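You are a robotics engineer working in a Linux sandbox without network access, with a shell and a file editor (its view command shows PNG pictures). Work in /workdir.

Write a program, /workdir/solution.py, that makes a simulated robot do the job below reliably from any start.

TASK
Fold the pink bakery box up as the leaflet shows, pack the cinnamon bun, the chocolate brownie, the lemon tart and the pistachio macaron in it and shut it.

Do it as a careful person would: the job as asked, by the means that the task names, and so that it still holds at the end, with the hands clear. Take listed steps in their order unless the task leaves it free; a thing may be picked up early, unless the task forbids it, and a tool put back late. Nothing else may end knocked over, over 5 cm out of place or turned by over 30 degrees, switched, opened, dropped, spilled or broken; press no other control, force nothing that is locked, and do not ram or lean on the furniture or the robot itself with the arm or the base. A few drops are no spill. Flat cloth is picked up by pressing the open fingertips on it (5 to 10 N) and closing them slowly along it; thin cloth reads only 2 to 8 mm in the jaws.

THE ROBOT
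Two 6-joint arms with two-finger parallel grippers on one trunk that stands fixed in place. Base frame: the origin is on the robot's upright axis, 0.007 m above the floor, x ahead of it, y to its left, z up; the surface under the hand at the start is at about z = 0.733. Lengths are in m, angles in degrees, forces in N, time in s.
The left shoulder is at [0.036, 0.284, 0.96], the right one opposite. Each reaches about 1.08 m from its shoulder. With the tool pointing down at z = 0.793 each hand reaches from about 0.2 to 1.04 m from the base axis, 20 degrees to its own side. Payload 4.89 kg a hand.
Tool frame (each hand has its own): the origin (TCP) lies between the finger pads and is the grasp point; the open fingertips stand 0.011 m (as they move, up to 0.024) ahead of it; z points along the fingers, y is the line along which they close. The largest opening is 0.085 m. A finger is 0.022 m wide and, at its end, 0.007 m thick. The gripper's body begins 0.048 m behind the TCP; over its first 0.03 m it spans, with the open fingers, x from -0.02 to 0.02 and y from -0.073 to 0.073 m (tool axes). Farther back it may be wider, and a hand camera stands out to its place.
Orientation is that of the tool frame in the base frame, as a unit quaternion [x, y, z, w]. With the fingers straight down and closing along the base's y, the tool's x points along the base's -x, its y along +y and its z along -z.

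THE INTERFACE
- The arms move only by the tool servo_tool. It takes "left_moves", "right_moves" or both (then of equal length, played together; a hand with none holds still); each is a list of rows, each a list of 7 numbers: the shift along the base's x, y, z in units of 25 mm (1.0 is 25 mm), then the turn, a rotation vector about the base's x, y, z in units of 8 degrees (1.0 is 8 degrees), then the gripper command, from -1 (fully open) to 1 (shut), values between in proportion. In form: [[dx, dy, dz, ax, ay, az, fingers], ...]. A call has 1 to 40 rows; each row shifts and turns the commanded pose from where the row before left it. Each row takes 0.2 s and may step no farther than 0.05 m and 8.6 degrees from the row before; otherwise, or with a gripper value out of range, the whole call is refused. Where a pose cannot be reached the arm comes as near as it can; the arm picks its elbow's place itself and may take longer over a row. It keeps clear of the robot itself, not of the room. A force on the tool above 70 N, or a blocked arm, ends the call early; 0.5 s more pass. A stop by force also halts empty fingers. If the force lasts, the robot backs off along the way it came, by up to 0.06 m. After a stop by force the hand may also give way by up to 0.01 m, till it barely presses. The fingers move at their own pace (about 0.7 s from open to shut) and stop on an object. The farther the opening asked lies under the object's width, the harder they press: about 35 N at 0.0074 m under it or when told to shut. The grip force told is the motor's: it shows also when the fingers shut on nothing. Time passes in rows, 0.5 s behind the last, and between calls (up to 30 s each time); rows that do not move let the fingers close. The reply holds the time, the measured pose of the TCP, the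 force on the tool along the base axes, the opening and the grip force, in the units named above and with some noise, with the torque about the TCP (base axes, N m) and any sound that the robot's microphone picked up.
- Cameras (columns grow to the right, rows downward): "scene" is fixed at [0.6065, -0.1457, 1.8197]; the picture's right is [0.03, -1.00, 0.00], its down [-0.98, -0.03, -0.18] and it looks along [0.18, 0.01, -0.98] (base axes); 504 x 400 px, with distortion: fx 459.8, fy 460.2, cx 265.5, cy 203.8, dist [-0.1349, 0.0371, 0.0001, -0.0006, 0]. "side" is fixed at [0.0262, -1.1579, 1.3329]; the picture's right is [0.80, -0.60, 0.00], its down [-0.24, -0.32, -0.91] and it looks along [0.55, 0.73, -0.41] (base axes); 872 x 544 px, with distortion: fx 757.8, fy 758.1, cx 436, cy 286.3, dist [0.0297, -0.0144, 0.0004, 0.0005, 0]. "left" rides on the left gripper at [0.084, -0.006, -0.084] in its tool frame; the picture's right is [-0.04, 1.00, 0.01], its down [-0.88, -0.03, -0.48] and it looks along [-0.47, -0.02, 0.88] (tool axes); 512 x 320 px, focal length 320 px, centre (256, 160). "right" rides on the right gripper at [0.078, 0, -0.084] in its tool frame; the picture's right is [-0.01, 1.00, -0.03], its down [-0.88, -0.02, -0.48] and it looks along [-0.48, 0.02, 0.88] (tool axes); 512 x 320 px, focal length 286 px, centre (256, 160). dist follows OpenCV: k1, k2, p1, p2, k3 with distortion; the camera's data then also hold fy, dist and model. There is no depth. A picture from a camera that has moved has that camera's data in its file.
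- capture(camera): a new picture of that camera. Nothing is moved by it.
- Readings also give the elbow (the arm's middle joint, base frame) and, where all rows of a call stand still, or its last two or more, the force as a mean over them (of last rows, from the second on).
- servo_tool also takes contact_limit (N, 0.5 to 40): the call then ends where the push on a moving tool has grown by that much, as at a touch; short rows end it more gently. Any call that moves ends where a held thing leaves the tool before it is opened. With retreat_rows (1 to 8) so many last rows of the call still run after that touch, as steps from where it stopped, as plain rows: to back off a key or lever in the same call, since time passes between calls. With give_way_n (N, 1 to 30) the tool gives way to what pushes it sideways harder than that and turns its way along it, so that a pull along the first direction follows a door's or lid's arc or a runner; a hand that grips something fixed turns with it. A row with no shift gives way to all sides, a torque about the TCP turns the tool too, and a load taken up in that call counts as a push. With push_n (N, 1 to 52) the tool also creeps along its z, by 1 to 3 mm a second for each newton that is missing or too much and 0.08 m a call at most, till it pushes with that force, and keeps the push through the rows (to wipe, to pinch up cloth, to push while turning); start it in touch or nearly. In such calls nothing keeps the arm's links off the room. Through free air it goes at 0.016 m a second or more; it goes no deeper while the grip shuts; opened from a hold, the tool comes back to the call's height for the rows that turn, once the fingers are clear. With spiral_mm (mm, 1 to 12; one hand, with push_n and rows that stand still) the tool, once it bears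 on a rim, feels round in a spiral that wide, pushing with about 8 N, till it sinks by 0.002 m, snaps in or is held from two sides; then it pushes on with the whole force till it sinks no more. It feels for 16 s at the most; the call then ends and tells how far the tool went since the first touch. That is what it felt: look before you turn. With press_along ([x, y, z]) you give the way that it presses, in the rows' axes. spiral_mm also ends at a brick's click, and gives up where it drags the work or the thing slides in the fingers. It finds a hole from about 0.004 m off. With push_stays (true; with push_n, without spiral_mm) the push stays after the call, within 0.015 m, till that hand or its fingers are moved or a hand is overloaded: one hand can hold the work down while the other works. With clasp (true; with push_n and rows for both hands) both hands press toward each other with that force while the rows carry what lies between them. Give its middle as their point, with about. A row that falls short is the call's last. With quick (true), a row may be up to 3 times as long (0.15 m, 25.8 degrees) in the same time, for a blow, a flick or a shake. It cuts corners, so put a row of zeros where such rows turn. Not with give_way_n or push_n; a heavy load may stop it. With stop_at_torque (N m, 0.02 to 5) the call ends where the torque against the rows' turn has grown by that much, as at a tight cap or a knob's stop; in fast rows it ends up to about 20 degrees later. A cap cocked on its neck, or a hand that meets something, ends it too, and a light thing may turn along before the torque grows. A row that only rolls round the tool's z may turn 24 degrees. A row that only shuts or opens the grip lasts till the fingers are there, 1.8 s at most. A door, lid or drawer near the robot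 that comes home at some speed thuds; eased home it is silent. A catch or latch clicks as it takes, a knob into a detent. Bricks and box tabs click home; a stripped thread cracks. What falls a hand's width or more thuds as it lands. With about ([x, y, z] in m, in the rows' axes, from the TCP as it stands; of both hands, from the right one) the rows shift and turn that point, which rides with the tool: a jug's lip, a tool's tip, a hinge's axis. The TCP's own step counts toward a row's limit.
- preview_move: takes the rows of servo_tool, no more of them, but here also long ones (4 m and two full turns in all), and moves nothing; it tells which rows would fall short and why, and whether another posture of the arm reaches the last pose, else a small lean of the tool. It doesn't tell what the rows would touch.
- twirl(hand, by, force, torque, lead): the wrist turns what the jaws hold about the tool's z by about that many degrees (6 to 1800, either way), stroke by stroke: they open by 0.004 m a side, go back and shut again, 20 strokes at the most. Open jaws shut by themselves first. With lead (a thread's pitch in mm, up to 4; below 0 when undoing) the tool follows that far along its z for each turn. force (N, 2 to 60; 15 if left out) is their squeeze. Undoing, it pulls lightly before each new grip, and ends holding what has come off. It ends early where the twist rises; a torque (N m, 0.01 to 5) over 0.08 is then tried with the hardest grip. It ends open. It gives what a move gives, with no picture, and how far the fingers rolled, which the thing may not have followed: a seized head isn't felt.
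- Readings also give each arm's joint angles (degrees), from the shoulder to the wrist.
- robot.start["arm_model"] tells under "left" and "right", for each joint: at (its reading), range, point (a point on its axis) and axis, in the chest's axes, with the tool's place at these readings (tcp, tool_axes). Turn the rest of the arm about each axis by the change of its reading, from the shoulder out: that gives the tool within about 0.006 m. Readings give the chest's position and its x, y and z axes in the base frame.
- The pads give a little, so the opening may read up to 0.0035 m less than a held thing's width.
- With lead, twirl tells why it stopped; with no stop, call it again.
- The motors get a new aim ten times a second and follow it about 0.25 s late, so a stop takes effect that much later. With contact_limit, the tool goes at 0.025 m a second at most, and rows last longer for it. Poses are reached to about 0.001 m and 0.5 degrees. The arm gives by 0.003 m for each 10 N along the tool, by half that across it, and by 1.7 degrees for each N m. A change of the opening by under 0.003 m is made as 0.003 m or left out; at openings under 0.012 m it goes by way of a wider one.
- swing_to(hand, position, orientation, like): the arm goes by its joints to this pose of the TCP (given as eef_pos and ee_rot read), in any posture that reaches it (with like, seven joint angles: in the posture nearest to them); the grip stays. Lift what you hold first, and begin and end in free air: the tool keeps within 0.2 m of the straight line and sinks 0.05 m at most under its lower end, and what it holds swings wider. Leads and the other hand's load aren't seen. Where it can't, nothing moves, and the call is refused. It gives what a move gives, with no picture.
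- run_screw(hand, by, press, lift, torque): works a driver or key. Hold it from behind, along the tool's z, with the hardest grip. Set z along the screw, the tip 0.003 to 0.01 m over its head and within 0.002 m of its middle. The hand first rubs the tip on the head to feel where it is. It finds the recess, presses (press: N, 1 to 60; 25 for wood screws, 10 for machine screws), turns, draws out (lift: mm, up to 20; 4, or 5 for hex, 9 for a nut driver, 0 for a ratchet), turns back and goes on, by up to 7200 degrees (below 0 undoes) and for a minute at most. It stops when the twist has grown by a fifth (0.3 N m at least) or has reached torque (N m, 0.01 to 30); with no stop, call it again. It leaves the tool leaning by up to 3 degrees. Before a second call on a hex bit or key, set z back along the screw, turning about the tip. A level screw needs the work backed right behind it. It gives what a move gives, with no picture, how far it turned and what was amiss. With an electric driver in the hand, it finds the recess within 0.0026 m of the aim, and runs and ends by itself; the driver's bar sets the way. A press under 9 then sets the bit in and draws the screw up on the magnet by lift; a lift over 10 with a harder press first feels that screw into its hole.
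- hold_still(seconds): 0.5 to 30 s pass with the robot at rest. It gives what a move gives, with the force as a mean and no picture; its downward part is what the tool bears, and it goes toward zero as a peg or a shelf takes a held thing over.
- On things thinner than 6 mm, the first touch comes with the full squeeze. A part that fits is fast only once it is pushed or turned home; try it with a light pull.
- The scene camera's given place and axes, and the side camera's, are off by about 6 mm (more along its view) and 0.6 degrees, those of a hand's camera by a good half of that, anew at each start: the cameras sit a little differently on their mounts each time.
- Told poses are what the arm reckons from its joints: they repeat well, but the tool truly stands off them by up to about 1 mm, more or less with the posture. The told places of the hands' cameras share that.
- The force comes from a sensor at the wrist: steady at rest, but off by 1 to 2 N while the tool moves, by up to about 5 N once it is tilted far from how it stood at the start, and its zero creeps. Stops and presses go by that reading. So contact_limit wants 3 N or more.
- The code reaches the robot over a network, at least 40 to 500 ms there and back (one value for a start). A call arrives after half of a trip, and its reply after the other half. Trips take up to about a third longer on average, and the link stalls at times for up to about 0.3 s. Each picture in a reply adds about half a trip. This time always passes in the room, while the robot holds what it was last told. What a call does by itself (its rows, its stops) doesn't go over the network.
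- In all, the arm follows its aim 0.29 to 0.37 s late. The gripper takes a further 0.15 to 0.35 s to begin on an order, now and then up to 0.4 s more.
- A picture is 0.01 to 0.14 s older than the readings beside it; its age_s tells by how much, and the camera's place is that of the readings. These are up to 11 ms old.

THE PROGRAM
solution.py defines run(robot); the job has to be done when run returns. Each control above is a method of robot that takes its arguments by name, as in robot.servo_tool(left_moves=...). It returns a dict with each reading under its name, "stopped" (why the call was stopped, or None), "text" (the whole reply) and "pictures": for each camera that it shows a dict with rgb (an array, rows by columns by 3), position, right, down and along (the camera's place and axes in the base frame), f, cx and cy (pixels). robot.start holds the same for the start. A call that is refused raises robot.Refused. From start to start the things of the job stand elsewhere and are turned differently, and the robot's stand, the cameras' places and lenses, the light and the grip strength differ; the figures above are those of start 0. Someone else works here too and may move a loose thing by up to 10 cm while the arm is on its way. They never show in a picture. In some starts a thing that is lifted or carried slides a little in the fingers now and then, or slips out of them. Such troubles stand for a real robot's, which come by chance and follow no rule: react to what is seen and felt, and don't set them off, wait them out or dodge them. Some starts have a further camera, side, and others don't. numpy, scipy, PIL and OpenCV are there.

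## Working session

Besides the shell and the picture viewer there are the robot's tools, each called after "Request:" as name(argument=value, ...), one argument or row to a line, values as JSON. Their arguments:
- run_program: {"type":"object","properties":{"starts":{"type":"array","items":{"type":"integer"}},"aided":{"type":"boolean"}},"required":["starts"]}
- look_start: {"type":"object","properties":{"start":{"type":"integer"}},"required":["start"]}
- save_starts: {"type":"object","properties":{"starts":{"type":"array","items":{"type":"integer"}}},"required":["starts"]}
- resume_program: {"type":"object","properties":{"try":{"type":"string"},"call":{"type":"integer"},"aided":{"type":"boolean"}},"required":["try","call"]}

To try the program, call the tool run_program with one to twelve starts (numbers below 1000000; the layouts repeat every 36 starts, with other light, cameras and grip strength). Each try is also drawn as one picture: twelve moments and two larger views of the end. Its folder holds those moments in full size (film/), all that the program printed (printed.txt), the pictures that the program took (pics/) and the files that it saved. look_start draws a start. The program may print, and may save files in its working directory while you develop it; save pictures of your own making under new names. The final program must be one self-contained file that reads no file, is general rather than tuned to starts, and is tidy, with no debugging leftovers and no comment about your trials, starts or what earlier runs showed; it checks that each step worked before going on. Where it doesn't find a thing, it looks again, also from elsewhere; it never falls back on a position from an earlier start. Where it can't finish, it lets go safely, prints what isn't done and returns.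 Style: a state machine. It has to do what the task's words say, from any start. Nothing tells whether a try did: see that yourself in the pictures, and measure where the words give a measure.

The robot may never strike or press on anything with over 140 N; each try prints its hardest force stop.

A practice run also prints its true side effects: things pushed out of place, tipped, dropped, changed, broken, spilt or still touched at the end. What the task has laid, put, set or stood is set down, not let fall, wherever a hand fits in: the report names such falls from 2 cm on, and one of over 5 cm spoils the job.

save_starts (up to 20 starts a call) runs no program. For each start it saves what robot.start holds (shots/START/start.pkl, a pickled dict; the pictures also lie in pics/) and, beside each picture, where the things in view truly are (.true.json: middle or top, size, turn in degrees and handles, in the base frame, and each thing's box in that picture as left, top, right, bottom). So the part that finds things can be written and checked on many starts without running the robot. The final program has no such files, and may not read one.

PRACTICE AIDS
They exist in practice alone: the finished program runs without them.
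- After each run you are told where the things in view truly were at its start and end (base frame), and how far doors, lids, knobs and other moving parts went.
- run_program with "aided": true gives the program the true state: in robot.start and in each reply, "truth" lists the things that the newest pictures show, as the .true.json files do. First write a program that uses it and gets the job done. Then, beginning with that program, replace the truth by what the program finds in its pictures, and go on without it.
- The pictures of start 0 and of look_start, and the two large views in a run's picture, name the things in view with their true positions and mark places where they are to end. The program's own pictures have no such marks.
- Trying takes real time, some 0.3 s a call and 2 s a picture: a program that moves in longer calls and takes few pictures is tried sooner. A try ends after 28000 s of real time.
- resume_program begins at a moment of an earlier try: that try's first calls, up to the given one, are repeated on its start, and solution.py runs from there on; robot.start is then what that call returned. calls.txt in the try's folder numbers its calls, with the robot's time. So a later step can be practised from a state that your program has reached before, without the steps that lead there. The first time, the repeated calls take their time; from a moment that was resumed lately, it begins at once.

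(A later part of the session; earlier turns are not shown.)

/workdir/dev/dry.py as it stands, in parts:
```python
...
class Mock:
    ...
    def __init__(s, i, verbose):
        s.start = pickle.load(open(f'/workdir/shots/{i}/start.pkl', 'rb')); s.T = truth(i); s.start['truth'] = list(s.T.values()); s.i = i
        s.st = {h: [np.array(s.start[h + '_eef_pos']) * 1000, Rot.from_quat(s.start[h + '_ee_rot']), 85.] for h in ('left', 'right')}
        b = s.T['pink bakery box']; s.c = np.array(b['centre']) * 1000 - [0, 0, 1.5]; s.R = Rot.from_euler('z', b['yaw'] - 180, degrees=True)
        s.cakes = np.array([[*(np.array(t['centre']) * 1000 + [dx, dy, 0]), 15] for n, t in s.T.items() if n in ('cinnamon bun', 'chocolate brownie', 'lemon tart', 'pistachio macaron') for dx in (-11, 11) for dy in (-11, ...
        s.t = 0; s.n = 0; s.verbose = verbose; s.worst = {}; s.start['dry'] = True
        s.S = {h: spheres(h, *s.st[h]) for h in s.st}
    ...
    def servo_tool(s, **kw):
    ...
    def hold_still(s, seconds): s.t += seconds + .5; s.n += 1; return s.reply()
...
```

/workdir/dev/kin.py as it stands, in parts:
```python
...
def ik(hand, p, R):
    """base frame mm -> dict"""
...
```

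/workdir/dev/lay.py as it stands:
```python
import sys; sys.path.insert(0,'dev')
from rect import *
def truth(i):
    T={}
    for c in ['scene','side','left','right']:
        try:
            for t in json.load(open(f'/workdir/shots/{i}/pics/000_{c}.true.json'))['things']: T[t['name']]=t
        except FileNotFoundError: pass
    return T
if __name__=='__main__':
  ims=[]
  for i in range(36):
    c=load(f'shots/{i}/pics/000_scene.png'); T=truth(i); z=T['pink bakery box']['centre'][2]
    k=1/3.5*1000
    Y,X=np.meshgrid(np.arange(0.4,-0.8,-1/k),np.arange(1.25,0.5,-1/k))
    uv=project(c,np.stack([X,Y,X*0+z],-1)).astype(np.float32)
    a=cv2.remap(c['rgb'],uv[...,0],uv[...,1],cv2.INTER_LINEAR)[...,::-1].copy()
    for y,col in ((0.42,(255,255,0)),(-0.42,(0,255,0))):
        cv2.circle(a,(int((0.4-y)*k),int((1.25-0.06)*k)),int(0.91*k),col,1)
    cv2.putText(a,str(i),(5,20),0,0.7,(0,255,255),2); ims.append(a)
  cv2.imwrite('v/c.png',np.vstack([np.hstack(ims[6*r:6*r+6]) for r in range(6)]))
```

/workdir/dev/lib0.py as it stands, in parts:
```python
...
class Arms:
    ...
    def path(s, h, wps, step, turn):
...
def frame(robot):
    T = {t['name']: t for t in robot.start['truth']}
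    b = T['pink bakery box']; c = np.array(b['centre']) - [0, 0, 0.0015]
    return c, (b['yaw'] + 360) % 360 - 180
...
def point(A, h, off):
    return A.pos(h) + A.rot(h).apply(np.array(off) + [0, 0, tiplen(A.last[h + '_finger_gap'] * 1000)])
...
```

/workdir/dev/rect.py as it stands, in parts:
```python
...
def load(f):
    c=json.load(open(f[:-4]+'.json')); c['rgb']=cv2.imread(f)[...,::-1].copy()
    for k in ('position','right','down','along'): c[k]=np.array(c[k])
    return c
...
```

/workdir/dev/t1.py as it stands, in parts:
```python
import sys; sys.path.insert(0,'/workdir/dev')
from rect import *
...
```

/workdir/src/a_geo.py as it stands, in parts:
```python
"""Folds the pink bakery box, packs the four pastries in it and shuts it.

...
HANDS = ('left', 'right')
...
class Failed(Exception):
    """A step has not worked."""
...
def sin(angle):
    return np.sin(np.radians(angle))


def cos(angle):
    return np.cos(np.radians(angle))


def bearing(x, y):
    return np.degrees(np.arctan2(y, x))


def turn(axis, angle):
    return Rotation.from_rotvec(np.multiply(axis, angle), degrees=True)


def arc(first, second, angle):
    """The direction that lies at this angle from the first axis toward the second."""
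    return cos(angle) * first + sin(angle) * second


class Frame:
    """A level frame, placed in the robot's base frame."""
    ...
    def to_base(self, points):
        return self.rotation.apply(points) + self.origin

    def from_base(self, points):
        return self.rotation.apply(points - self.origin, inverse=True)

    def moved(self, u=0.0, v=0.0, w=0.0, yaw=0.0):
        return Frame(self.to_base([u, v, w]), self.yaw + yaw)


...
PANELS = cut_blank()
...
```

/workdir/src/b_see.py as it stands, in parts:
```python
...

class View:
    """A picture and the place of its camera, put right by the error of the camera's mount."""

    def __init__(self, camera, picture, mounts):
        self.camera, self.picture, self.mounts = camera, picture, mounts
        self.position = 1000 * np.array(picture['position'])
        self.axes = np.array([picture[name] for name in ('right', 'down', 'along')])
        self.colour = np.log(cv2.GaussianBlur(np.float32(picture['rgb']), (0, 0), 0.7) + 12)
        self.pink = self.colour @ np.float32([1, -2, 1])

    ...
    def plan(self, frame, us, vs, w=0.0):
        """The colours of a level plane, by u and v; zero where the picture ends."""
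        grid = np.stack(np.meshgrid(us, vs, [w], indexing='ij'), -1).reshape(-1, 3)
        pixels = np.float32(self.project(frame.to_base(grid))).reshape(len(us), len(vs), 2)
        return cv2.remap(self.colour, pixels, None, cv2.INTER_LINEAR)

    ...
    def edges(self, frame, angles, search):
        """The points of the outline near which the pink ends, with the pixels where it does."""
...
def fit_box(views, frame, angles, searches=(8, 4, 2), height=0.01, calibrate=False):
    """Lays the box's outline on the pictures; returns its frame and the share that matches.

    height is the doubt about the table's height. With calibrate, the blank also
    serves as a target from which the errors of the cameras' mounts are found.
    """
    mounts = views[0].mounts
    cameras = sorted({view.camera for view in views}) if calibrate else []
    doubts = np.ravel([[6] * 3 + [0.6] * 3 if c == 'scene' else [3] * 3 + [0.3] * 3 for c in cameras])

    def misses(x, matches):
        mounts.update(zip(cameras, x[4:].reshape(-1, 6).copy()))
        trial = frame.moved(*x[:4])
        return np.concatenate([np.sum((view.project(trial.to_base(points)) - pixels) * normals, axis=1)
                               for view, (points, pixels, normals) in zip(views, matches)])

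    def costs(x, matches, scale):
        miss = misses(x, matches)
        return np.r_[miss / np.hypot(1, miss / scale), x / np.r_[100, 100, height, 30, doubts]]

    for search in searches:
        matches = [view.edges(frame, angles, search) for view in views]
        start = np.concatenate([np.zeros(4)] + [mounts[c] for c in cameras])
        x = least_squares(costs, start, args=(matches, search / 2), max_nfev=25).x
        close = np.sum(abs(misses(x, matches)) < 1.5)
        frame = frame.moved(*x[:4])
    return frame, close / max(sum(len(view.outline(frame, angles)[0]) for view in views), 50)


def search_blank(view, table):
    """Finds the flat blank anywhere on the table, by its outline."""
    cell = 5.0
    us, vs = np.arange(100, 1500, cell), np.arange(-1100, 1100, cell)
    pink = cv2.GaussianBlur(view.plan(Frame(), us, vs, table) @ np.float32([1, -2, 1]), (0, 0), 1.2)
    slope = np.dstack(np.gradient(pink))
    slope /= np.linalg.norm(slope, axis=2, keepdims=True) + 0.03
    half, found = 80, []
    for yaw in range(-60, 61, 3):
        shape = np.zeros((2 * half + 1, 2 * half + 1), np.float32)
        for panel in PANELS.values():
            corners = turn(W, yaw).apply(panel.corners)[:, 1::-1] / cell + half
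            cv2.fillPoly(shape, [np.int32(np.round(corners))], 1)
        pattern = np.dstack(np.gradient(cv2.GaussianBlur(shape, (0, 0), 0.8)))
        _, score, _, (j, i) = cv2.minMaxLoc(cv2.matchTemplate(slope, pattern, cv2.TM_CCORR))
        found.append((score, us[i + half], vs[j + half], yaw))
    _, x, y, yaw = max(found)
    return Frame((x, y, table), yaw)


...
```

```bash
cd /workdir/src; python3 - <<'E'
s=open('b_see.py').read()
s=s[:s.index('def search_blank')]+'''def search_shape(view, frame, us, vs, tint, polygons, yaws):
    """The frame in which flat polygons best cover a patch that has more of a tint than its ground."""
    cell = us[1] - us[0]
    slope = np.dstack(np.gradient(cv2.GaussianBlur(view.plan(frame, us, vs) @ tint, (0, 0), 1.2)))
    slope /= np.linalg.norm(slope, axis=2, keepdims=True) + 0.03
    half, found = int(np.linalg.norm(np.vstack(polygons), axis=1).max() / cell) + 4, []
    for yaw in yaws:
        shape = np.zeros((2 * half + 1, 2 * half + 1), np.float32)
        for corners in polygons:
            drawn = turn(W, yaw).apply(corners)[:, 1::-1] / cell + half
            cv2.fillPoly(shape, [np.int32(np.round(drawn))], 1)
        pattern = np.dstack(np.gradient(cv2.GaussianBlur(shape, (0, 0), 0.8)))
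        _, score, _, (j, i) = cv2.minMaxLoc(cv2.matchTemplate(slope, pattern, cv2.TM_CCORR))
        found.append((score, us[i + half], vs[j + half], yaw))
    _, u, v, yaw = max(found)
    return frame.moved(u, v, 0, yaw)


def search_blank(view, table):
    return search_shape(view, Frame(table * W), np.arange(100, 1500, 5.0), np.arange(-1100, 1100, 5.0),
                        PINK, [panel.corners for panel in PANELS.values()], range(-60, 61, 3))


def search_board(view, edge):
    """The frame of the dark serving board, which lies to the left of the box."""
    corners = BOARD * [(1, 1, 0), (1, -1, 0), (-1, -1, 0), (-1, 1, 0)] / 2
    return search_shape(view, edge.moved(w=BOARD[2]), np.arange(-70, 550, 3.0), np.arange(20, 700, 3.0),
                        DARK, [corners], range(-90, 90, 2))


def search_table_edge(view, box):
    """A frame on the table's near edge, with u pointing over the table: the first long line there."""
    us, vs, yaws = np.arange(-80, -400, -2.0), np.arange(-480, 400, 8.0), np.arange(-40, 40, 0.5)
    lines = []
    for yaw in yaws:
        colour = view.plan(box.moved(yaw=yaw), us, vs)
        steps = np.linalg.norm(colour[4:] - colour[:-4], axis=2) * (colour[4:, :, 0] * colour[:-4, :, 0] > 6)
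        lines.append(np.percentile(steps, 30, axis=1))
    strength = np.max(lines, axis=0)
    first = np.argmax(strength > min(0.25, 0.6 * strength.max()))
    first += strength[first:first + 6].argmax()
    return box.moved(yaw=yaws[np.argmax(lines, axis=0)[first]]).moved(us[first + 2])


'''
s=s.replace("self.colour @ np.float32([1, -2, 1])","self.colour @ PINK")
s=s.replace("class View:","PINK, DARK = np.float32([1, -2, 1]), np.float32([0, -0.2, -0.2])\nBOARD = np.array([295.0, 111.0, 12.0])\n\n\nclass View:")
open('b_see.py','w').write(s)
E
cd ..; cat src/a_geo.py src/b_see.py > dev/vis.py; cat > dev/t2.py <<'E'
import sys,pickle,time; sys.path.insert(0,'/workdir/dev')
from vis import *
from lay import truth
np.set_printoptions(precision=0,suppress=True)
ims=[]; E={}
for i in range(36):
    s=pickle.load(open(f'shots/{i}/start.pkl','rb')); T=truth(i); b=T['pink bakery box']
    M={c:np.zeros(6) for c in ('scene','left','right')}
    t0=time.process_time(); v=View('scene',s['pictures']['scene'],M)
    f=search_blank(v,735); f,sh=fit_box([v],f,{},height=15); e=search_table_edge(v,f); B=search_board(v,e)
    tr=Frame(np.array(b['centre'])*1000-[0,0,1.5],b['yaw']%360-180)
    E[i]=[(tr.origin,tr.yaw)]+[(tr.to_base(f.from_base(x.origin)),x.yaw-f.yaw+tr.yaw) for x in (e,B)]
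    print(i,'edge',round(e.from_base(f.origin)[0]),round(e.yaw),e.from_base(B.origin)[:2],round(B.yaw-e.yaw),end='; ')
    a=np.clip(np.exp(v.plan(e,np.arange(400,-80,-3.),np.arange(450,-510,-3.)))-12,0,255).astype(np.uint8)[...,::-1].copy(); a[133,::4]=(0,255,255); cv2.putText(a,str(i),(285,20),0,0.7,(0,255,255),2)
    c=e.from_base(B.to_base(BOARD*[(1, 1, 0), (1, -1, 0), (-1, -1, 0), (-1, 1, 0)]/2)); cv2.polylines(a,[np.int32(np.c_[450-c[:,1],400-c[:,0]]/3)],True,(255,255,0)); ims.append(a)
print(time.process_time()-t0)
cv2.imwrite('v/c.png',np.vstack([np.hstack(ims[6*r:6*r+6]) for r in range(6)])); pickle.dump(E,open('dev/edges.pkl','wb'))
E
python3 dev/t2.py
```

```text
0 edge 170 -2 [227. 332.] 2; 1 edge 196 -2 [221. 323.] -4; 2 edge 174 5 [227. 308.] 8; 3 edge 192 1 [236. 329.] 22; 4 edge 174 -1 [233. 329.] 0; 5 edge 184 -4 [224. 356.] 6; 6 edge 162 3 [191. 302.] -4; 7 edge 198 -5 [218. 347.] 20; 8 edge 96 -10 [ 98. 311.] 16; 9 edge 172 -3 [200. 335.] -6; 10 edge 166 -7 [263. 305.] -6; 11 edge 180 5 [215. 299.] -12; 12 edge 184 5 [209. 329.] 20; 13 edge 190 14 [254. 293.] 4; 14 edge 178 -10 [230. 314.] -4; 15 edge 178 -3 [212. 308.] -16; 16 edge 184 -3 [224. 290.] 4; 17 edge 190 0 [176. 329.] -8; 18 edge 176 10 [239. 320.] 2; 19 edge 174 6 [233. 299.] 8; 20 edge 170 -5 [233. 311.] 10; 21 edge 174 2 [200. 314.] 16; 22 edge 186 -14 [212. 326.] -20; 23 edge 180 -6 [245. 308.] 0; 24 edge 188 -10 [173. 293.] 10; 25 edge 188 8 [221. 341.] 14; 26 edge 186 9 [221. 323.] -6; 27 edge 184 -3 [200. 341.] -14; 28 edge 172 14 [185. 344.] 14; 29 edge 176 7 [227. 317.] 2; 30 edge 164 -1 [248. 296.] -2; 31 edge 194 8 [206. 329.] -6; 32 edge 164 -3 [242. 353.] 8; 33 edge 186 12 [227. 341.] -14; 34 edge 166 -7 [260. 284.] -4; 35 edge 196 0 [215. 287.] -2; 0.9533418400000002
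```

View /workdir/v/c.png

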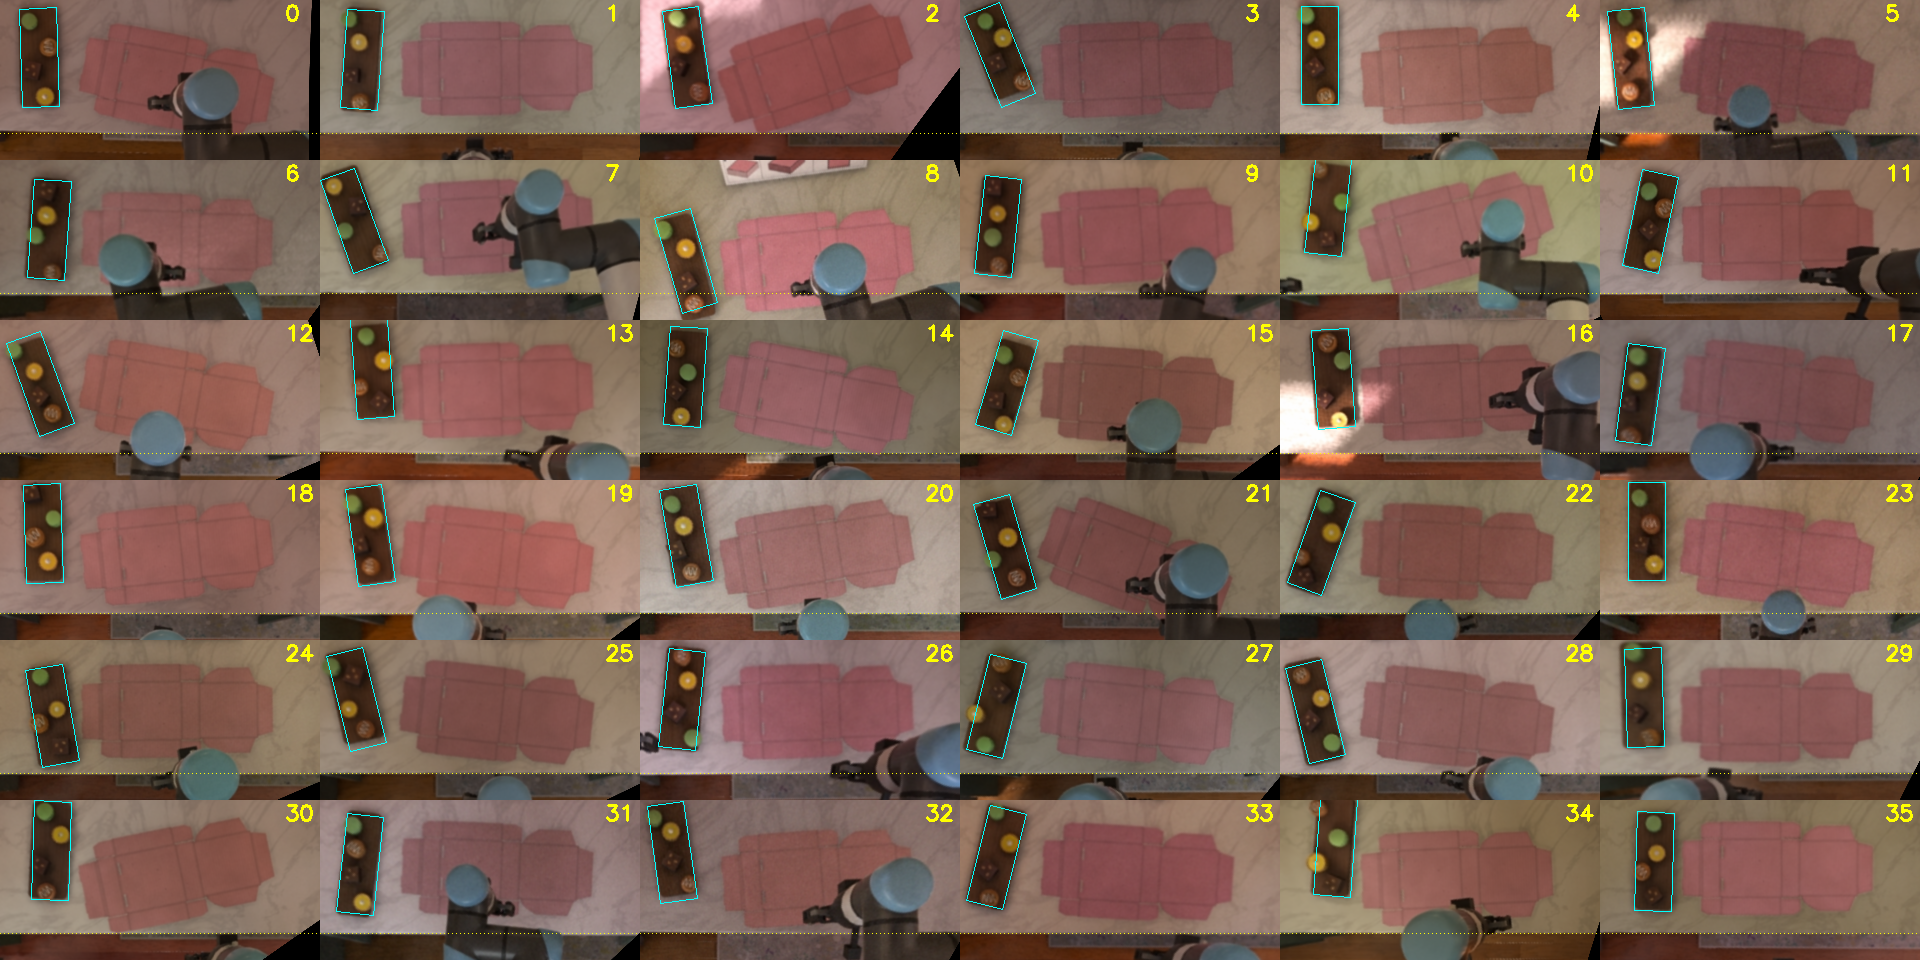

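```bash
cd /workdir/src; python3 - <<'E'
s=open('b_see.py').read()
a=s.index("    us, vs, yaws = np.arange(-80"); b=s.index("    strength = np.max")
s=s[:a]+'''    us, vs, yaws = np.arange(-80, -400, -2.0), np.arange(-480, 400, 8.0), np.arange(-40, 40, 0.5)
    lines = []
    for yaw in yaws:
        colour = view.plan(box.moved(yaw=yaw), us, vs)
        u, v = us[2:-2, None] * cos(yaw) - vs * sin(yaw), us[2:-2, None] * sin(yaw) + vs * cos(yaw)
        counts = ((abs(u) > 145) | (abs(v + 80) > 290)) & (colour[4:, :, 0] * colour[:-4, :, 0] > 6)
        steps = np.linalg.norm(colour[4:] - colour[:-4], axis=2)
        ranked = np.sort(np.where(counts, steps, 0), axis=1)[:, ::-1]
        lines.append(ranked[np.arange(len(ranked)), np.maximum(counts.sum(axis=1) * 3 // 4, 25)])
'''+s[b:]
open('b_see.py','w').write(s)
E
cat > c_arms.py <<'E'
# ------------------------------------------------------------------ moving

OPEN = 85.0
HALF_FINGER = 11.0
DOWN = Rotation.from_quat([0, 1, 0, 0])
Pose = namedtuple('Pose', 'position rotation gap rows', defaults=(None, None, None, 1))


def finger_length(gap):
    """How far the fingertips stand ahead of the grasp point at this opening."""
    return np.sqrt(57.15 ** 2 - (gap / 2 - 5.3) ** 2) - 32.8


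def leaning(toward, angle):
    return turn(arc(V, -U, toward), angle)


def stance(roll=0, toward=0, lean=0):
    """Fingers down, rolled (0: closing along v, camera on the near side), wrist leaning to a bearing."""
    return leaning(toward, lean) * turn(W, roll) * DOWN


def at(point, rotation, gap=0.0, rows=1, x=0.0, y=0.0):
    """The pose that brings the fingertips' end, at x and y of the tool, to a point."""
    return Pose(np.subtract(point, rotation.apply([x, y, finger_length(gap)])), rotation, gap, rows)


def shifted(pose, by, rows=1):
    return pose._replace(position=pose.position + by, rows=rows)


def posture(hand, position, axes):
    """The reach that an arm has to spare with the tool there (base frame), and its wrist's roll."""
    side = 1 if hand == 'right' else -1
    wrist = position - 242 * axes[..., 2] - (60, -420 * side, 960)
    swing = np.arctan2(wrist[..., 1], wrist[..., 0]) - side * np.arcsin(
        np.minimum(134 / np.hypot(wrist[..., 0], wrist[..., 1]), 1))
    link = np.cross(axes[..., 2], np.stack([-np.sin(swing), np.cos(swing), 0 * swing], -1))
    link /= np.linalg.norm(link, axis=-1, keepdims=True)
    roll = bearing(-np.sum(link * axes[..., 0], -1), np.sum(link * axes[..., 1], -1))
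    return 817 - np.linalg.norm(wrist - 100 * link, axis=-1), roll


def posture_in(frame, hand, pose):
    return posture(hand, frame.to_base(pose.position), (frame.rotation * pose.rotation).as_matrix())


def between(start, end, share):
    swing = (end.rotation * start.rotation.inv()).as_rotvec(degrees=True)
    return Pose(start.position + share * (end.position - start.position), turn(swing, share) * start.rotation,
                start.gap + share * (end.gap - start.gap))


class Arms:
    """Leads the hands through poses that are given in the frame of the work."""

    def __init__(self, robot):
        self.robot, self.reading, self.frame = robot, robot.start, Frame()
        self.aims = {hand: Pose(gap=self.gap(hand)) for hand in HANDS}
        self.pressing = dict.fromkeys(HANDS)
        self.take_aims(*HANDS)

    def take_aims(self, *hands):
        """Takes the measured poses for the commanded ones, as the robot does after a stop."""
        for hand in hands:
            self.aims[hand] = Pose(1000 * np.array(self.reading[hand + '_eef_pos']),
                                   Rotation.from_quat(self.reading[hand + '_ee_rot']), self.aims[hand].gap)

    def aim(self, hand):
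        position, rotation, gap, _ = self.aims[hand]
        return Pose(self.frame.from_base(position), self.frame.rotation.inv() * rotation, gap)

    def gap(self, hand):
        return float(np.clip(1000 * self.reading[hand + '_finger_gap'], 0, OPEN))

    def squeeze(self, hand):
        return self.reading[hand + '_finger_force']

    def force(self, hand):
        return self.frame.rotation.apply(np.array(self.reading[hand + '_wrist_force']), inverse=True)

    def tip(self, hand, x=0.0, y=0.0):
        """Where the fingertips' end is measured to be."""
        offset = Rotation.from_quat(self.reading[hand + '_ee_rot']).apply([x, y, finger_length(self.gap(hand))])
        return self.frame.from_base(1000 * np.array(self.reading[hand + '_eef_pos']) + offset)

    def track(self, hand, poses, step):
        """The commanded poses, row by row in the base frame, that lead through these poses."""
        track = [self.aims[hand]]
        for position, rotation, gap, rows in poses:
            start = track[-1]
            end = Pose(start.position if position is None else self.frame.to_base(position),
                       start.rotation if rotation is None else self.frame.rotation * rotation,
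                       start.gap if gap is None else gap)
            rows = int(np.ceil(max(rows, np.linalg.norm(end.position - start.position) / step,
                                   np.degrees((end.rotation * start.rotation.inv()).magnitude()) / 8)))
            track += [between(start, end, (i + 1) / rows) for i in range(rows)]
        return track

    def move(self, hand, *poses, step=40.0, carrying=False, **options):
        """Moves a hand through poses; tells whether a touch, or the loss of its load, ended the move."""
        track = self.track(hand, poses, step)
        while len(track) > 1:
            part = track[:41]
            rows = [[*(b.position - a.position) / 25, *(b.rotation * a.rotation.inv()).as_rotvec(degrees=True) / 8,
                     np.clip(1 - 2 * b.gap / OPEN, -1, 1)] for a, b in zip(part, part[1:])]
            self.reading = self.robot.servo_tool(**{hand + '_moves': np.array(rows).tolist()}, **options)
            self.aims[hand], track = part[-1], track[40:]
            reason = self.reading['stopped']
            if reason:
                self.take_aims(*HANDS)
                if carrying or 'contact_limit' in options:
                    return True
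                if 'held' not in reason:
                    raise Failed(f'the {hand} arm was stopped: {reason}')
                track = self.rejoin(hand, part[1:], track[1:], step)
        return False

    def rejoin(self, hand, begun, rest, step):
        """What is left of a track after card that the jaws had squeezed has slid out of them."""
        here = self.aims[hand]
        passed = np.argmin([np.linalg.norm(pose.position - here.position) for pose in begun])
        self.aims[hand] = here._replace(gap=begun[passed].gap)
        return self.track(hand, [Pose(self.frame.from_base(pose.position), self.frame.rotation.inv() * pose.rotation,
                                      pose.gap) for pose in begun[passed:] + rest], step)

    def travel(self, hand, pose, *further):
        """Moves through free air, rolling the way round that the wrist allows, and checks the arrival."""
        start = self.aim(hand)
        pose = pose._replace(gap=start.gap if pose.gap is None else pose.gap)
        rolls = [posture_in(self.frame, hand, end)[1] for end in (start, pose)]
        unrolled = [end._replace(rotation=end.rotation * turn(W, -roll)) for end, roll in zip((start, pose), rolls)]
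        midway = between(*unrolled, 0.5)
        self.move(hand, midway._replace(rotation=midway.rotation * turn(W, np.mean(rolls))), pose, Pose())
        if np.linalg.norm(1000 * np.array(self.reading[hand + '_eef_pos']) - self.aims[hand].position) > 12:
            self.take_aims(hand)
            raise Failed(f'the {hand} hand fell short of its place')
        if further:
            self.move(hand, *further)

    def rise(self, hand, by):
        self.move(hand, shifted(self.aim(hand), by * W, 3))

    def wait(self, seconds):
        self.reading = self.robot.hold_still(seconds=seconds)

    def hold_down(self, hand, point, rotation, force):
        """Sets the shut fingers on the card and leaves them pressing there."""
        if self.pressing[hand] == point:
            return
        self.let_up(hand)
        spot = at(point, rotation)
        self.travel(hand, shifted(spot, 95 * W), shifted(spot, 30 * W), shifted(spot, 8 * W, 2))
        self.pressing[hand] = point
        self.move(hand, shifted(spot, -2 * W, 3), Pose(rows=3), shifted(spot, -2 * W - force / 20 * U, 2),
                  push_n=force, push_stays=True, press_along=[0, 0, -1])
        if self.force(hand)[2] < force / 2:
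            raise Failed(f'the {hand} hand found nothing to hold down')

    def let_up(self, hand, by=(0, 0, 110)):
        if self.pressing[hand]:
            self.pressing[hand] = None
            self.move(hand, shifted(self.aim(hand), by, 4), Pose(rows=2))
            self.take_aims(hand)


E
cd ..; cat src/a_geo.py src/b_see.py > dev/vis.py; python3 dev/t2.py | sed 's/\[[^]]*\] [-0-9]*;//g; s/edge/:/g'; grep -h STOP runs/028_start0/log.txt | head; grep -h "STOP ." runs/0[23]*/log.txt | grep -v "STOP  " | grep -v "STOP \[" | head -5; sed 's/  */ /g; s/-0,/0,/g; s/-0)/0)/g' runs/027_start0/log.txt | grep -v cap | head -16;  sed 's/  */ /g; s/-0,/0,/g; s/-0)/0)/g' runs/028_start0/log.txt | grep -v cap | head -36
```

```text
0 : 170 -2  1 : 196 -2  2 : 172 5  3 : 192 1  4 : 174 -1  5 : 186 -4  6 : 162 3  7 : 198 -5  8 : 130 -3  9 : 172 -3  10 : 104 -18  11 : 182 5  12 : 184 5  13 : 86 2  14 : 178 -10  15 : 178 -3  16 : 184 -3  17 : 184 0  18 : 176 10  19 : 172 6  20 : 170 -5  21 : 172 2  22 : 186 -14  23 : 180 -6  24 : 190 -10  25 : 186 8  26 : 188 9  27 : 184 -3  28 : 174 14  29 : 176 7  30 : 164 -1  31 : 192 8  32 : 164 -3  33 : 186 12  34 : 110 -17  35 : 196 0  0.9222130099999966
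#166 397s R(9,-278,156) F(-1,-1,3) g7/2 STOP e commanded pose is now the measured one [-1,-0,2 0 0] FLAP60 LID15
#108 230s L(1,77,37) F(-0,1,3) g49/3 STOP e commanded pose is now the measured one  FW88 IW13 WT79
#115 268s L(2,87,33) F(1,-0,2) g34/14 STOP e commanded pose is now the measured one  IW14
#159 378s R(-77,-232,125) F(-2,-1,0) g19/2 STOP e commanded pose is now the measured one [6,1,2 8 0] BW27 RW19
#166 397s R(9,-278,156) F(-1,-1,3) g7/2 STOP e commanded pose is now the measured one [-1,-0,2 0 0] FLAP60 LID15
#216 526s R(1,38,93) F(-1,-2,5) g0/24 STOP e commanded pose is now the measured one [3,3,2 1 0] 
#134 323s R(0,-300,230) F(2,1,-1) g0/28 [0,-2,2 0 0] FW90 IW99 LBE83 LFE90 LS91 RBE85 RFE90 RS91 WT81
#135 325s L(-18,85,16) F(0,0,1) g10/15 [-41,-1,2 -15 0] 
frame [np.float64(0.7100251974085905), np.float64(-0.2350019578262454), np.float64(0.7325)] -27.999999999999996
#136 327s R(-1,-399,200) F(3,2,-1) g0/28 [0,-1,2 0 0] 
#137 329s L(-1,96,18) F(1,-1,1) g10/15 [-1,10,42 0 26] 
#138 332s R(-1,-340,66) F(2,1,-2) g0/28 [0,9,42 0 25] LID-1
#140 335s L(-1,88,17) F(0,0,0) g10/16 [0,-1,4 0 1] FLAP1 LID9
#142 337s R(-1,-261,177) F(2,1,-2) g0/25 LS90 FLAP3 LID26
#143 338s R(-2,-141,238) F(2,0,-1) g0/26 RS90 LID28
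#144 340s R(-1,-81,241) F(2,0,-1) g0/25 [0,-1,4 0 0] 
#145 340s R(-1,-61,238) F(2,0,-1) g0/25 [0,-1,2 0 0] LID27
#146 341s R(-1,-43,235) F(1,0,-1) g0/25 
#147 350s LID24
#148 355s R(-1,-290,264) F(2,1,-2) g0/28 [0,-1,2 0 0] BW36 LBE85 RBE87 FLAP1
#149 358s L(-1,89,98) F(-1,-1,1) g30/0 [0,0,2 0 0] WT80 LID10
#150 362s L(-1,0,11) F(0,-1,1) g0/28 
#149 357s L(0,88,16) F(-5,0,14) g9/34 [0,-1,2 0 0] FW90 IW99 LBE85 LFE90 LS90 FLAP1 RBE87 RFE90 RS90 WT81
#150 362s R(-134,-252,88) F(2,2,-2) g60/0 LID8
#151 364s R(-118,-244,101) F(1,1,-2) g20/0 
#152 367s R(-97,-225,131) F(2,2,-3) g6/22 [2,-1,2 0 0] LID7 RW64
#153 369s R(-75,-223,132) F(2,2,-2) g5/20 RW94
#155 371s R(-94,-229,125) F(2,1,-1) g44/0 RW47
#156 373s R(-94,-131,183) F(0,0,0) g44/0 
#157 376s R(131,-251,89) F(2,2,0) g60/0 [0,-1,2 0 0] 
#158 378s R(117,-244,100) F(2,2,-1) g20/0 
#159 380s R(95,-225,131) F(4,2,-2) g9/12 [-1,-2,2 -1 0] LID6 LW60
#160 383s R(73,-224,132) F(4,2,-2) g8/7 [-4,-2,2 -1 0] LW89
#162 385s R(91,-229,125) F(2,2,-1) g44/0 [-1,-2,2 -1 0] LID7 LW45
#163 387s R(92,-131,182) F(0,0,0) g44/0 [0,-1,2 0 0] 
#164 393s R(9,-330,129) F(1,0,0) g60/0 
#165 394s R(9,-311,134) F(1,0,-1) g20/0 
#166 397s R(9,-278,156) F(-1,-1,3) g7/2 STOP e commanded pose is now the measured one [-1,0,2 0 0] FLAP60 LID15
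#167 399s R(9,-261,148) F(-1,-1,4) g6/1 [0,0,2 0 0] FLAP93 LID14
#169 402s R(9,-280,148) F(-1,1,1) g44/0 [0,-1,2 0 0] FLAP47 LID10
#170 404s R(9,-160,231) F(-2,1,3) g44/0 
#172 412s R(-2,-249,4) F(0,0,1) g0/27 LID0
#173 414s R(-3,-249,94) F(0,0,0) g0/27 LID4
#174 418s R(-146,-224,18) F(1,1,0) g0/27 [0,-1,2 0 0] 
#175 420s R(-120,-224,40) F(0,0,0) g0/27 
#176 422s R(-84,-224,42) F(-2,0,2) g0/27 [4,0,2 2 0] LID-0 RW85
#177 424s R(-59,-224,27) F(-1,0,4) g0/27 [2,-1,2 1 0] RW134
#178 426s R(-54,-223,14) F(2,0,6) g0/27 RW160
#179 436s 
#180 439s R(-117,-223,111) F(1,0,-1) g0/27 [0,-1,2 0 0] LID2 RW96
#181 442s R(140,-223,18) F(1,1,0) g0/27 
#182 444s R(115,-224,39) F(3,0,0) g0/27 [-1,0,2 -1 0] LID4 LW47
#183 446s R(79,-224,42) F(4,-1,1) g0/26 [-4,-1,2 -3 0] LID0 LW85
#184 448s R(55,-223,27) F(2,1,5) g0/26 [-3,-1,2 -2 0] LW137
#185 450s R(50,-223,14) F(0,0,6) g0/27 LW162
#186 460s [-3,-1,2 -1 0] LW163
#187 463s R(111,-223,111) F(1,1,-1) g0/27 [0,-1,2 0 0] LID2 LW98
#188 467s R(9,-379,17) F(0,0,0) g0/27 
```

```bash
cd /workdir/src; python3 - <<'E'
s=open('b_see.py').read()
s=s[:s.index("def search_table_edge")]+'''def search_table_edge(view, box):
    """A frame on the table's near edge, with u pointing over the table: where its colour first breaks off."""
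    cell = 2.0
    us, vs = np.arange(0, -400, -cell), np.arange(-520, 400, cell)
    blank = np.zeros((len(us), len(vs)), np.uint8)
    for panel in PANELS.values():
        cv2.fillPoly(blank, [np.int32((panel.corners[:, 1::-1] - (vs[0], 0)) / (cell, -cell))], 1)
    colour = view.plan(box, us, vs)
    steps = np.linalg.norm(colour[4:] - colour[:-4], axis=2) * (1 - cv2.dilate(blank, np.ones((13, 13)))[2:-2])
    breaks = (steps[:-1] > 0.25) & (steps[:-1] >= steps[1:])
    points = np.c_[us[breaks.argmax(axis=0) + 2], vs][breaks.any(axis=0)]
    lines = []
    for yaw in np.arange(-45, 45, 0.5):
        support = np.exp(-((points @ (cos(yaw), sin(yaw)) - us[:, None]) / 3) ** 2).sum(axis=1)
        lines.append((support.max(), us[support.argmax()], yaw))
    _, u, yaw = max(lines)
    return box.moved(yaw=yaw).moved(u)


'''
open('b_see.py','w').write(s)
E
cd ..; cat src/a_geo.py src/b_see.py > dev/vis.py; python3 dev/t2.py | sed 's/\[[^]]*\] [-0-9]*;//g; s/edge/:/g'; grep -rh "left the\|held" runs/028_start0/*.txt | head -3; sed -n 160,168p runs/028_start0/calls.txt
```

```text
0 : 172 -4  1 : 196 -2  2 : 174 5  3 : 192 1  4 : 174 -1  5 : 186 -4  6 : 166 3  7 : 196 -5  8 : 188 -3  9 : 172 -3  10 : 164 -6  11 : 180 5  12 : 184 5  13 : 192 13  14 : 176 -10  15 : 178 -3  16 : 184 -3  17 : 188 0  18 : 176 10  19 : 176 6  20 : 170 -5  21 : 172 2  22 : 186 -14  23 : 180 -6  24 : 190 -10  25 : 188 8  26 : 186 10  27 : 184 -3  28 : 174 14  29 : 178 7  30 : 164 -1  31 : 196 8  32 : 162 -3  33 : 186 12  34 : 164 -7  35 : 196 0  0.9199231700000041
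160 382.7 s servo_tool
161 382.8 s capture
162 385.2 s servo_tool
163 387.0 s servo_tool
164 392.6 s servo_tool
165 394.4 s servo_tool
166 397.4 s servo_tool
167 399.0 s servo_tool
168 399.1 s capture
```

```bash
cd /workdir; cat src/a_geo.py src/b_see.py src/c_arms.py > dev/vis.py; cat > dev/t3.py <<'E'
import sys,pickle,time; sys.path.insert(0,'/workdir/dev')
from vis import *
import kin
from lay import truth
E=pickle.load(open('dev/edges.pkl','rb'))
p=at((700,-200,800),stance(70,30,20))
for h in HANDS: k=kin.ik(h,p.position,p.rotation); print(k['slack'],k['q'][5],posture_in(Frame(),h,p))
FRONTPTS=np.array([(u,v,0) for u,v in [(-139,148),(139,148)]+[(u,204) for u in range(-82,83,20)]])
def clear(place,B): return np.linalg.norm(np.maximum(abs(B.from_base(place.to_base(FRONTPTS))[:,:2])-BOARD[:2]/2,0),axis=1).min()
K={'hold17':('left',at((3,72,5),stance(-90,135,17))),'hold25':('left',at((3,80,5),stance(-90,120,25))),
'roll12':('left',at((0,47,58),stance(0,180,12))),'roll22':('left',at((0,47,58),stance(0,180,22))),'r28':('left',at((0,47,58),stance(0,180,28))),'r28+8':('left',at((0,47,58),leaning(90,8)*stance(0,180,28))),'r28-25':('left',at((-25,47,58),stance(0,180,28))),
'pin22':('left',at((0,88,16),stance(0,180,22))),'pin28':('left',at((0,88,16),stance(0,180,28))),'ear':('right',at((128,120,90),stance(90))),'side':('right',at((115,45,90),leaning(0,3.5)*stance(90,-90,24),85))}
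print(' '*10+' '.join(f'{k:>6}' for k in K))
for i in range(36):
    b,e,B=[Frame(*x) for x in E[i]]; row=''
    for d in (160,115):
        best=max((min(posture_in(e.moved(d,v),*K[k])[0] for k in ('roll22','ear','side')),v) for v in range(-160,100,5) if clear(e.moved(d,v),B)>30 and v<e.from_base(B.origin)[1]-250)
        pl=e.moved(d,best[1]); row+=f'{i:2d} {d} {best[1]:4d}'+' '.join(f'{posture_in(pl,*K[k])[0]:6.0f}' for k in K)+'\n'
        if best[0]>15: break
    if d==115: print(row.split('\n')[1])
E
python3 dev/t3.py
```

```text
-2.097203517117009 98.70030740392346 (np.float64(-12.98567988222635), np.float64(-98.70030740392346))
145.86106572771996 -58.68987715849635 (np.float64(132.6145317906496), np.float64(-58.68987715849634))
          hold17 hold25 roll12 roll22    r28  r28+8 r28-25  pin22  pin28    ear   side
 2 115 -120    71    104     14     41     55     78     70     74     87     42     73
 3 115  -15    68    100     11     39     53     75     68     72     85     79    114
 9 115   45    13     41    -35     -4     12     32     30     24     40     -1     41
11 115  -85    89    123     28     55     69     92     83     90    103     54     84
12 115  -10    68    102     10     36     50     73     64     70     83     57     86
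13 115 -160   123    158     60     85     98    122    111    121    133     16     40
18 115 -160    43     78    -17      8     21     45     34     43     55      5     20
19 115  -15    83    116     24     50     64     87     78     84     97     49     78
20 115   -5    21     50    -31     -1     15     36     32     30     45     65    106
21 115  -65    68     99     13     41     56     78     72     74     88     40     78
22 115   35    12     39    -35     -2     15     33     33     26     42    128    180
23 115   15     1     29    -47    -16      0     19     18     12     28     40     83
24 115  -25   -13     15    -64    -33    -18      2     -0     -4     11    106    142
25 115  -10    66    101      5     31     44     68     58     66     78     30     51
28 115 -160   109    146     44     68     80    105     92    105    117      5     20
30 115 -110    40     69    -11     20     36     56     53     50     65     16     60
31 115  -80    68    103      7     33     46     70     60     68     81     31     53
32 115   25    52     81      0     31     47     68     65     62     77     31     77
33 115  -85    69    105      6     30     42     67     55     66     78     30     44
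34 115   -5    50     76      3     35     52     71     70     63     79     62    117
35 115  -90    61     91      7     37     52     73     69     68     83     33     75
```

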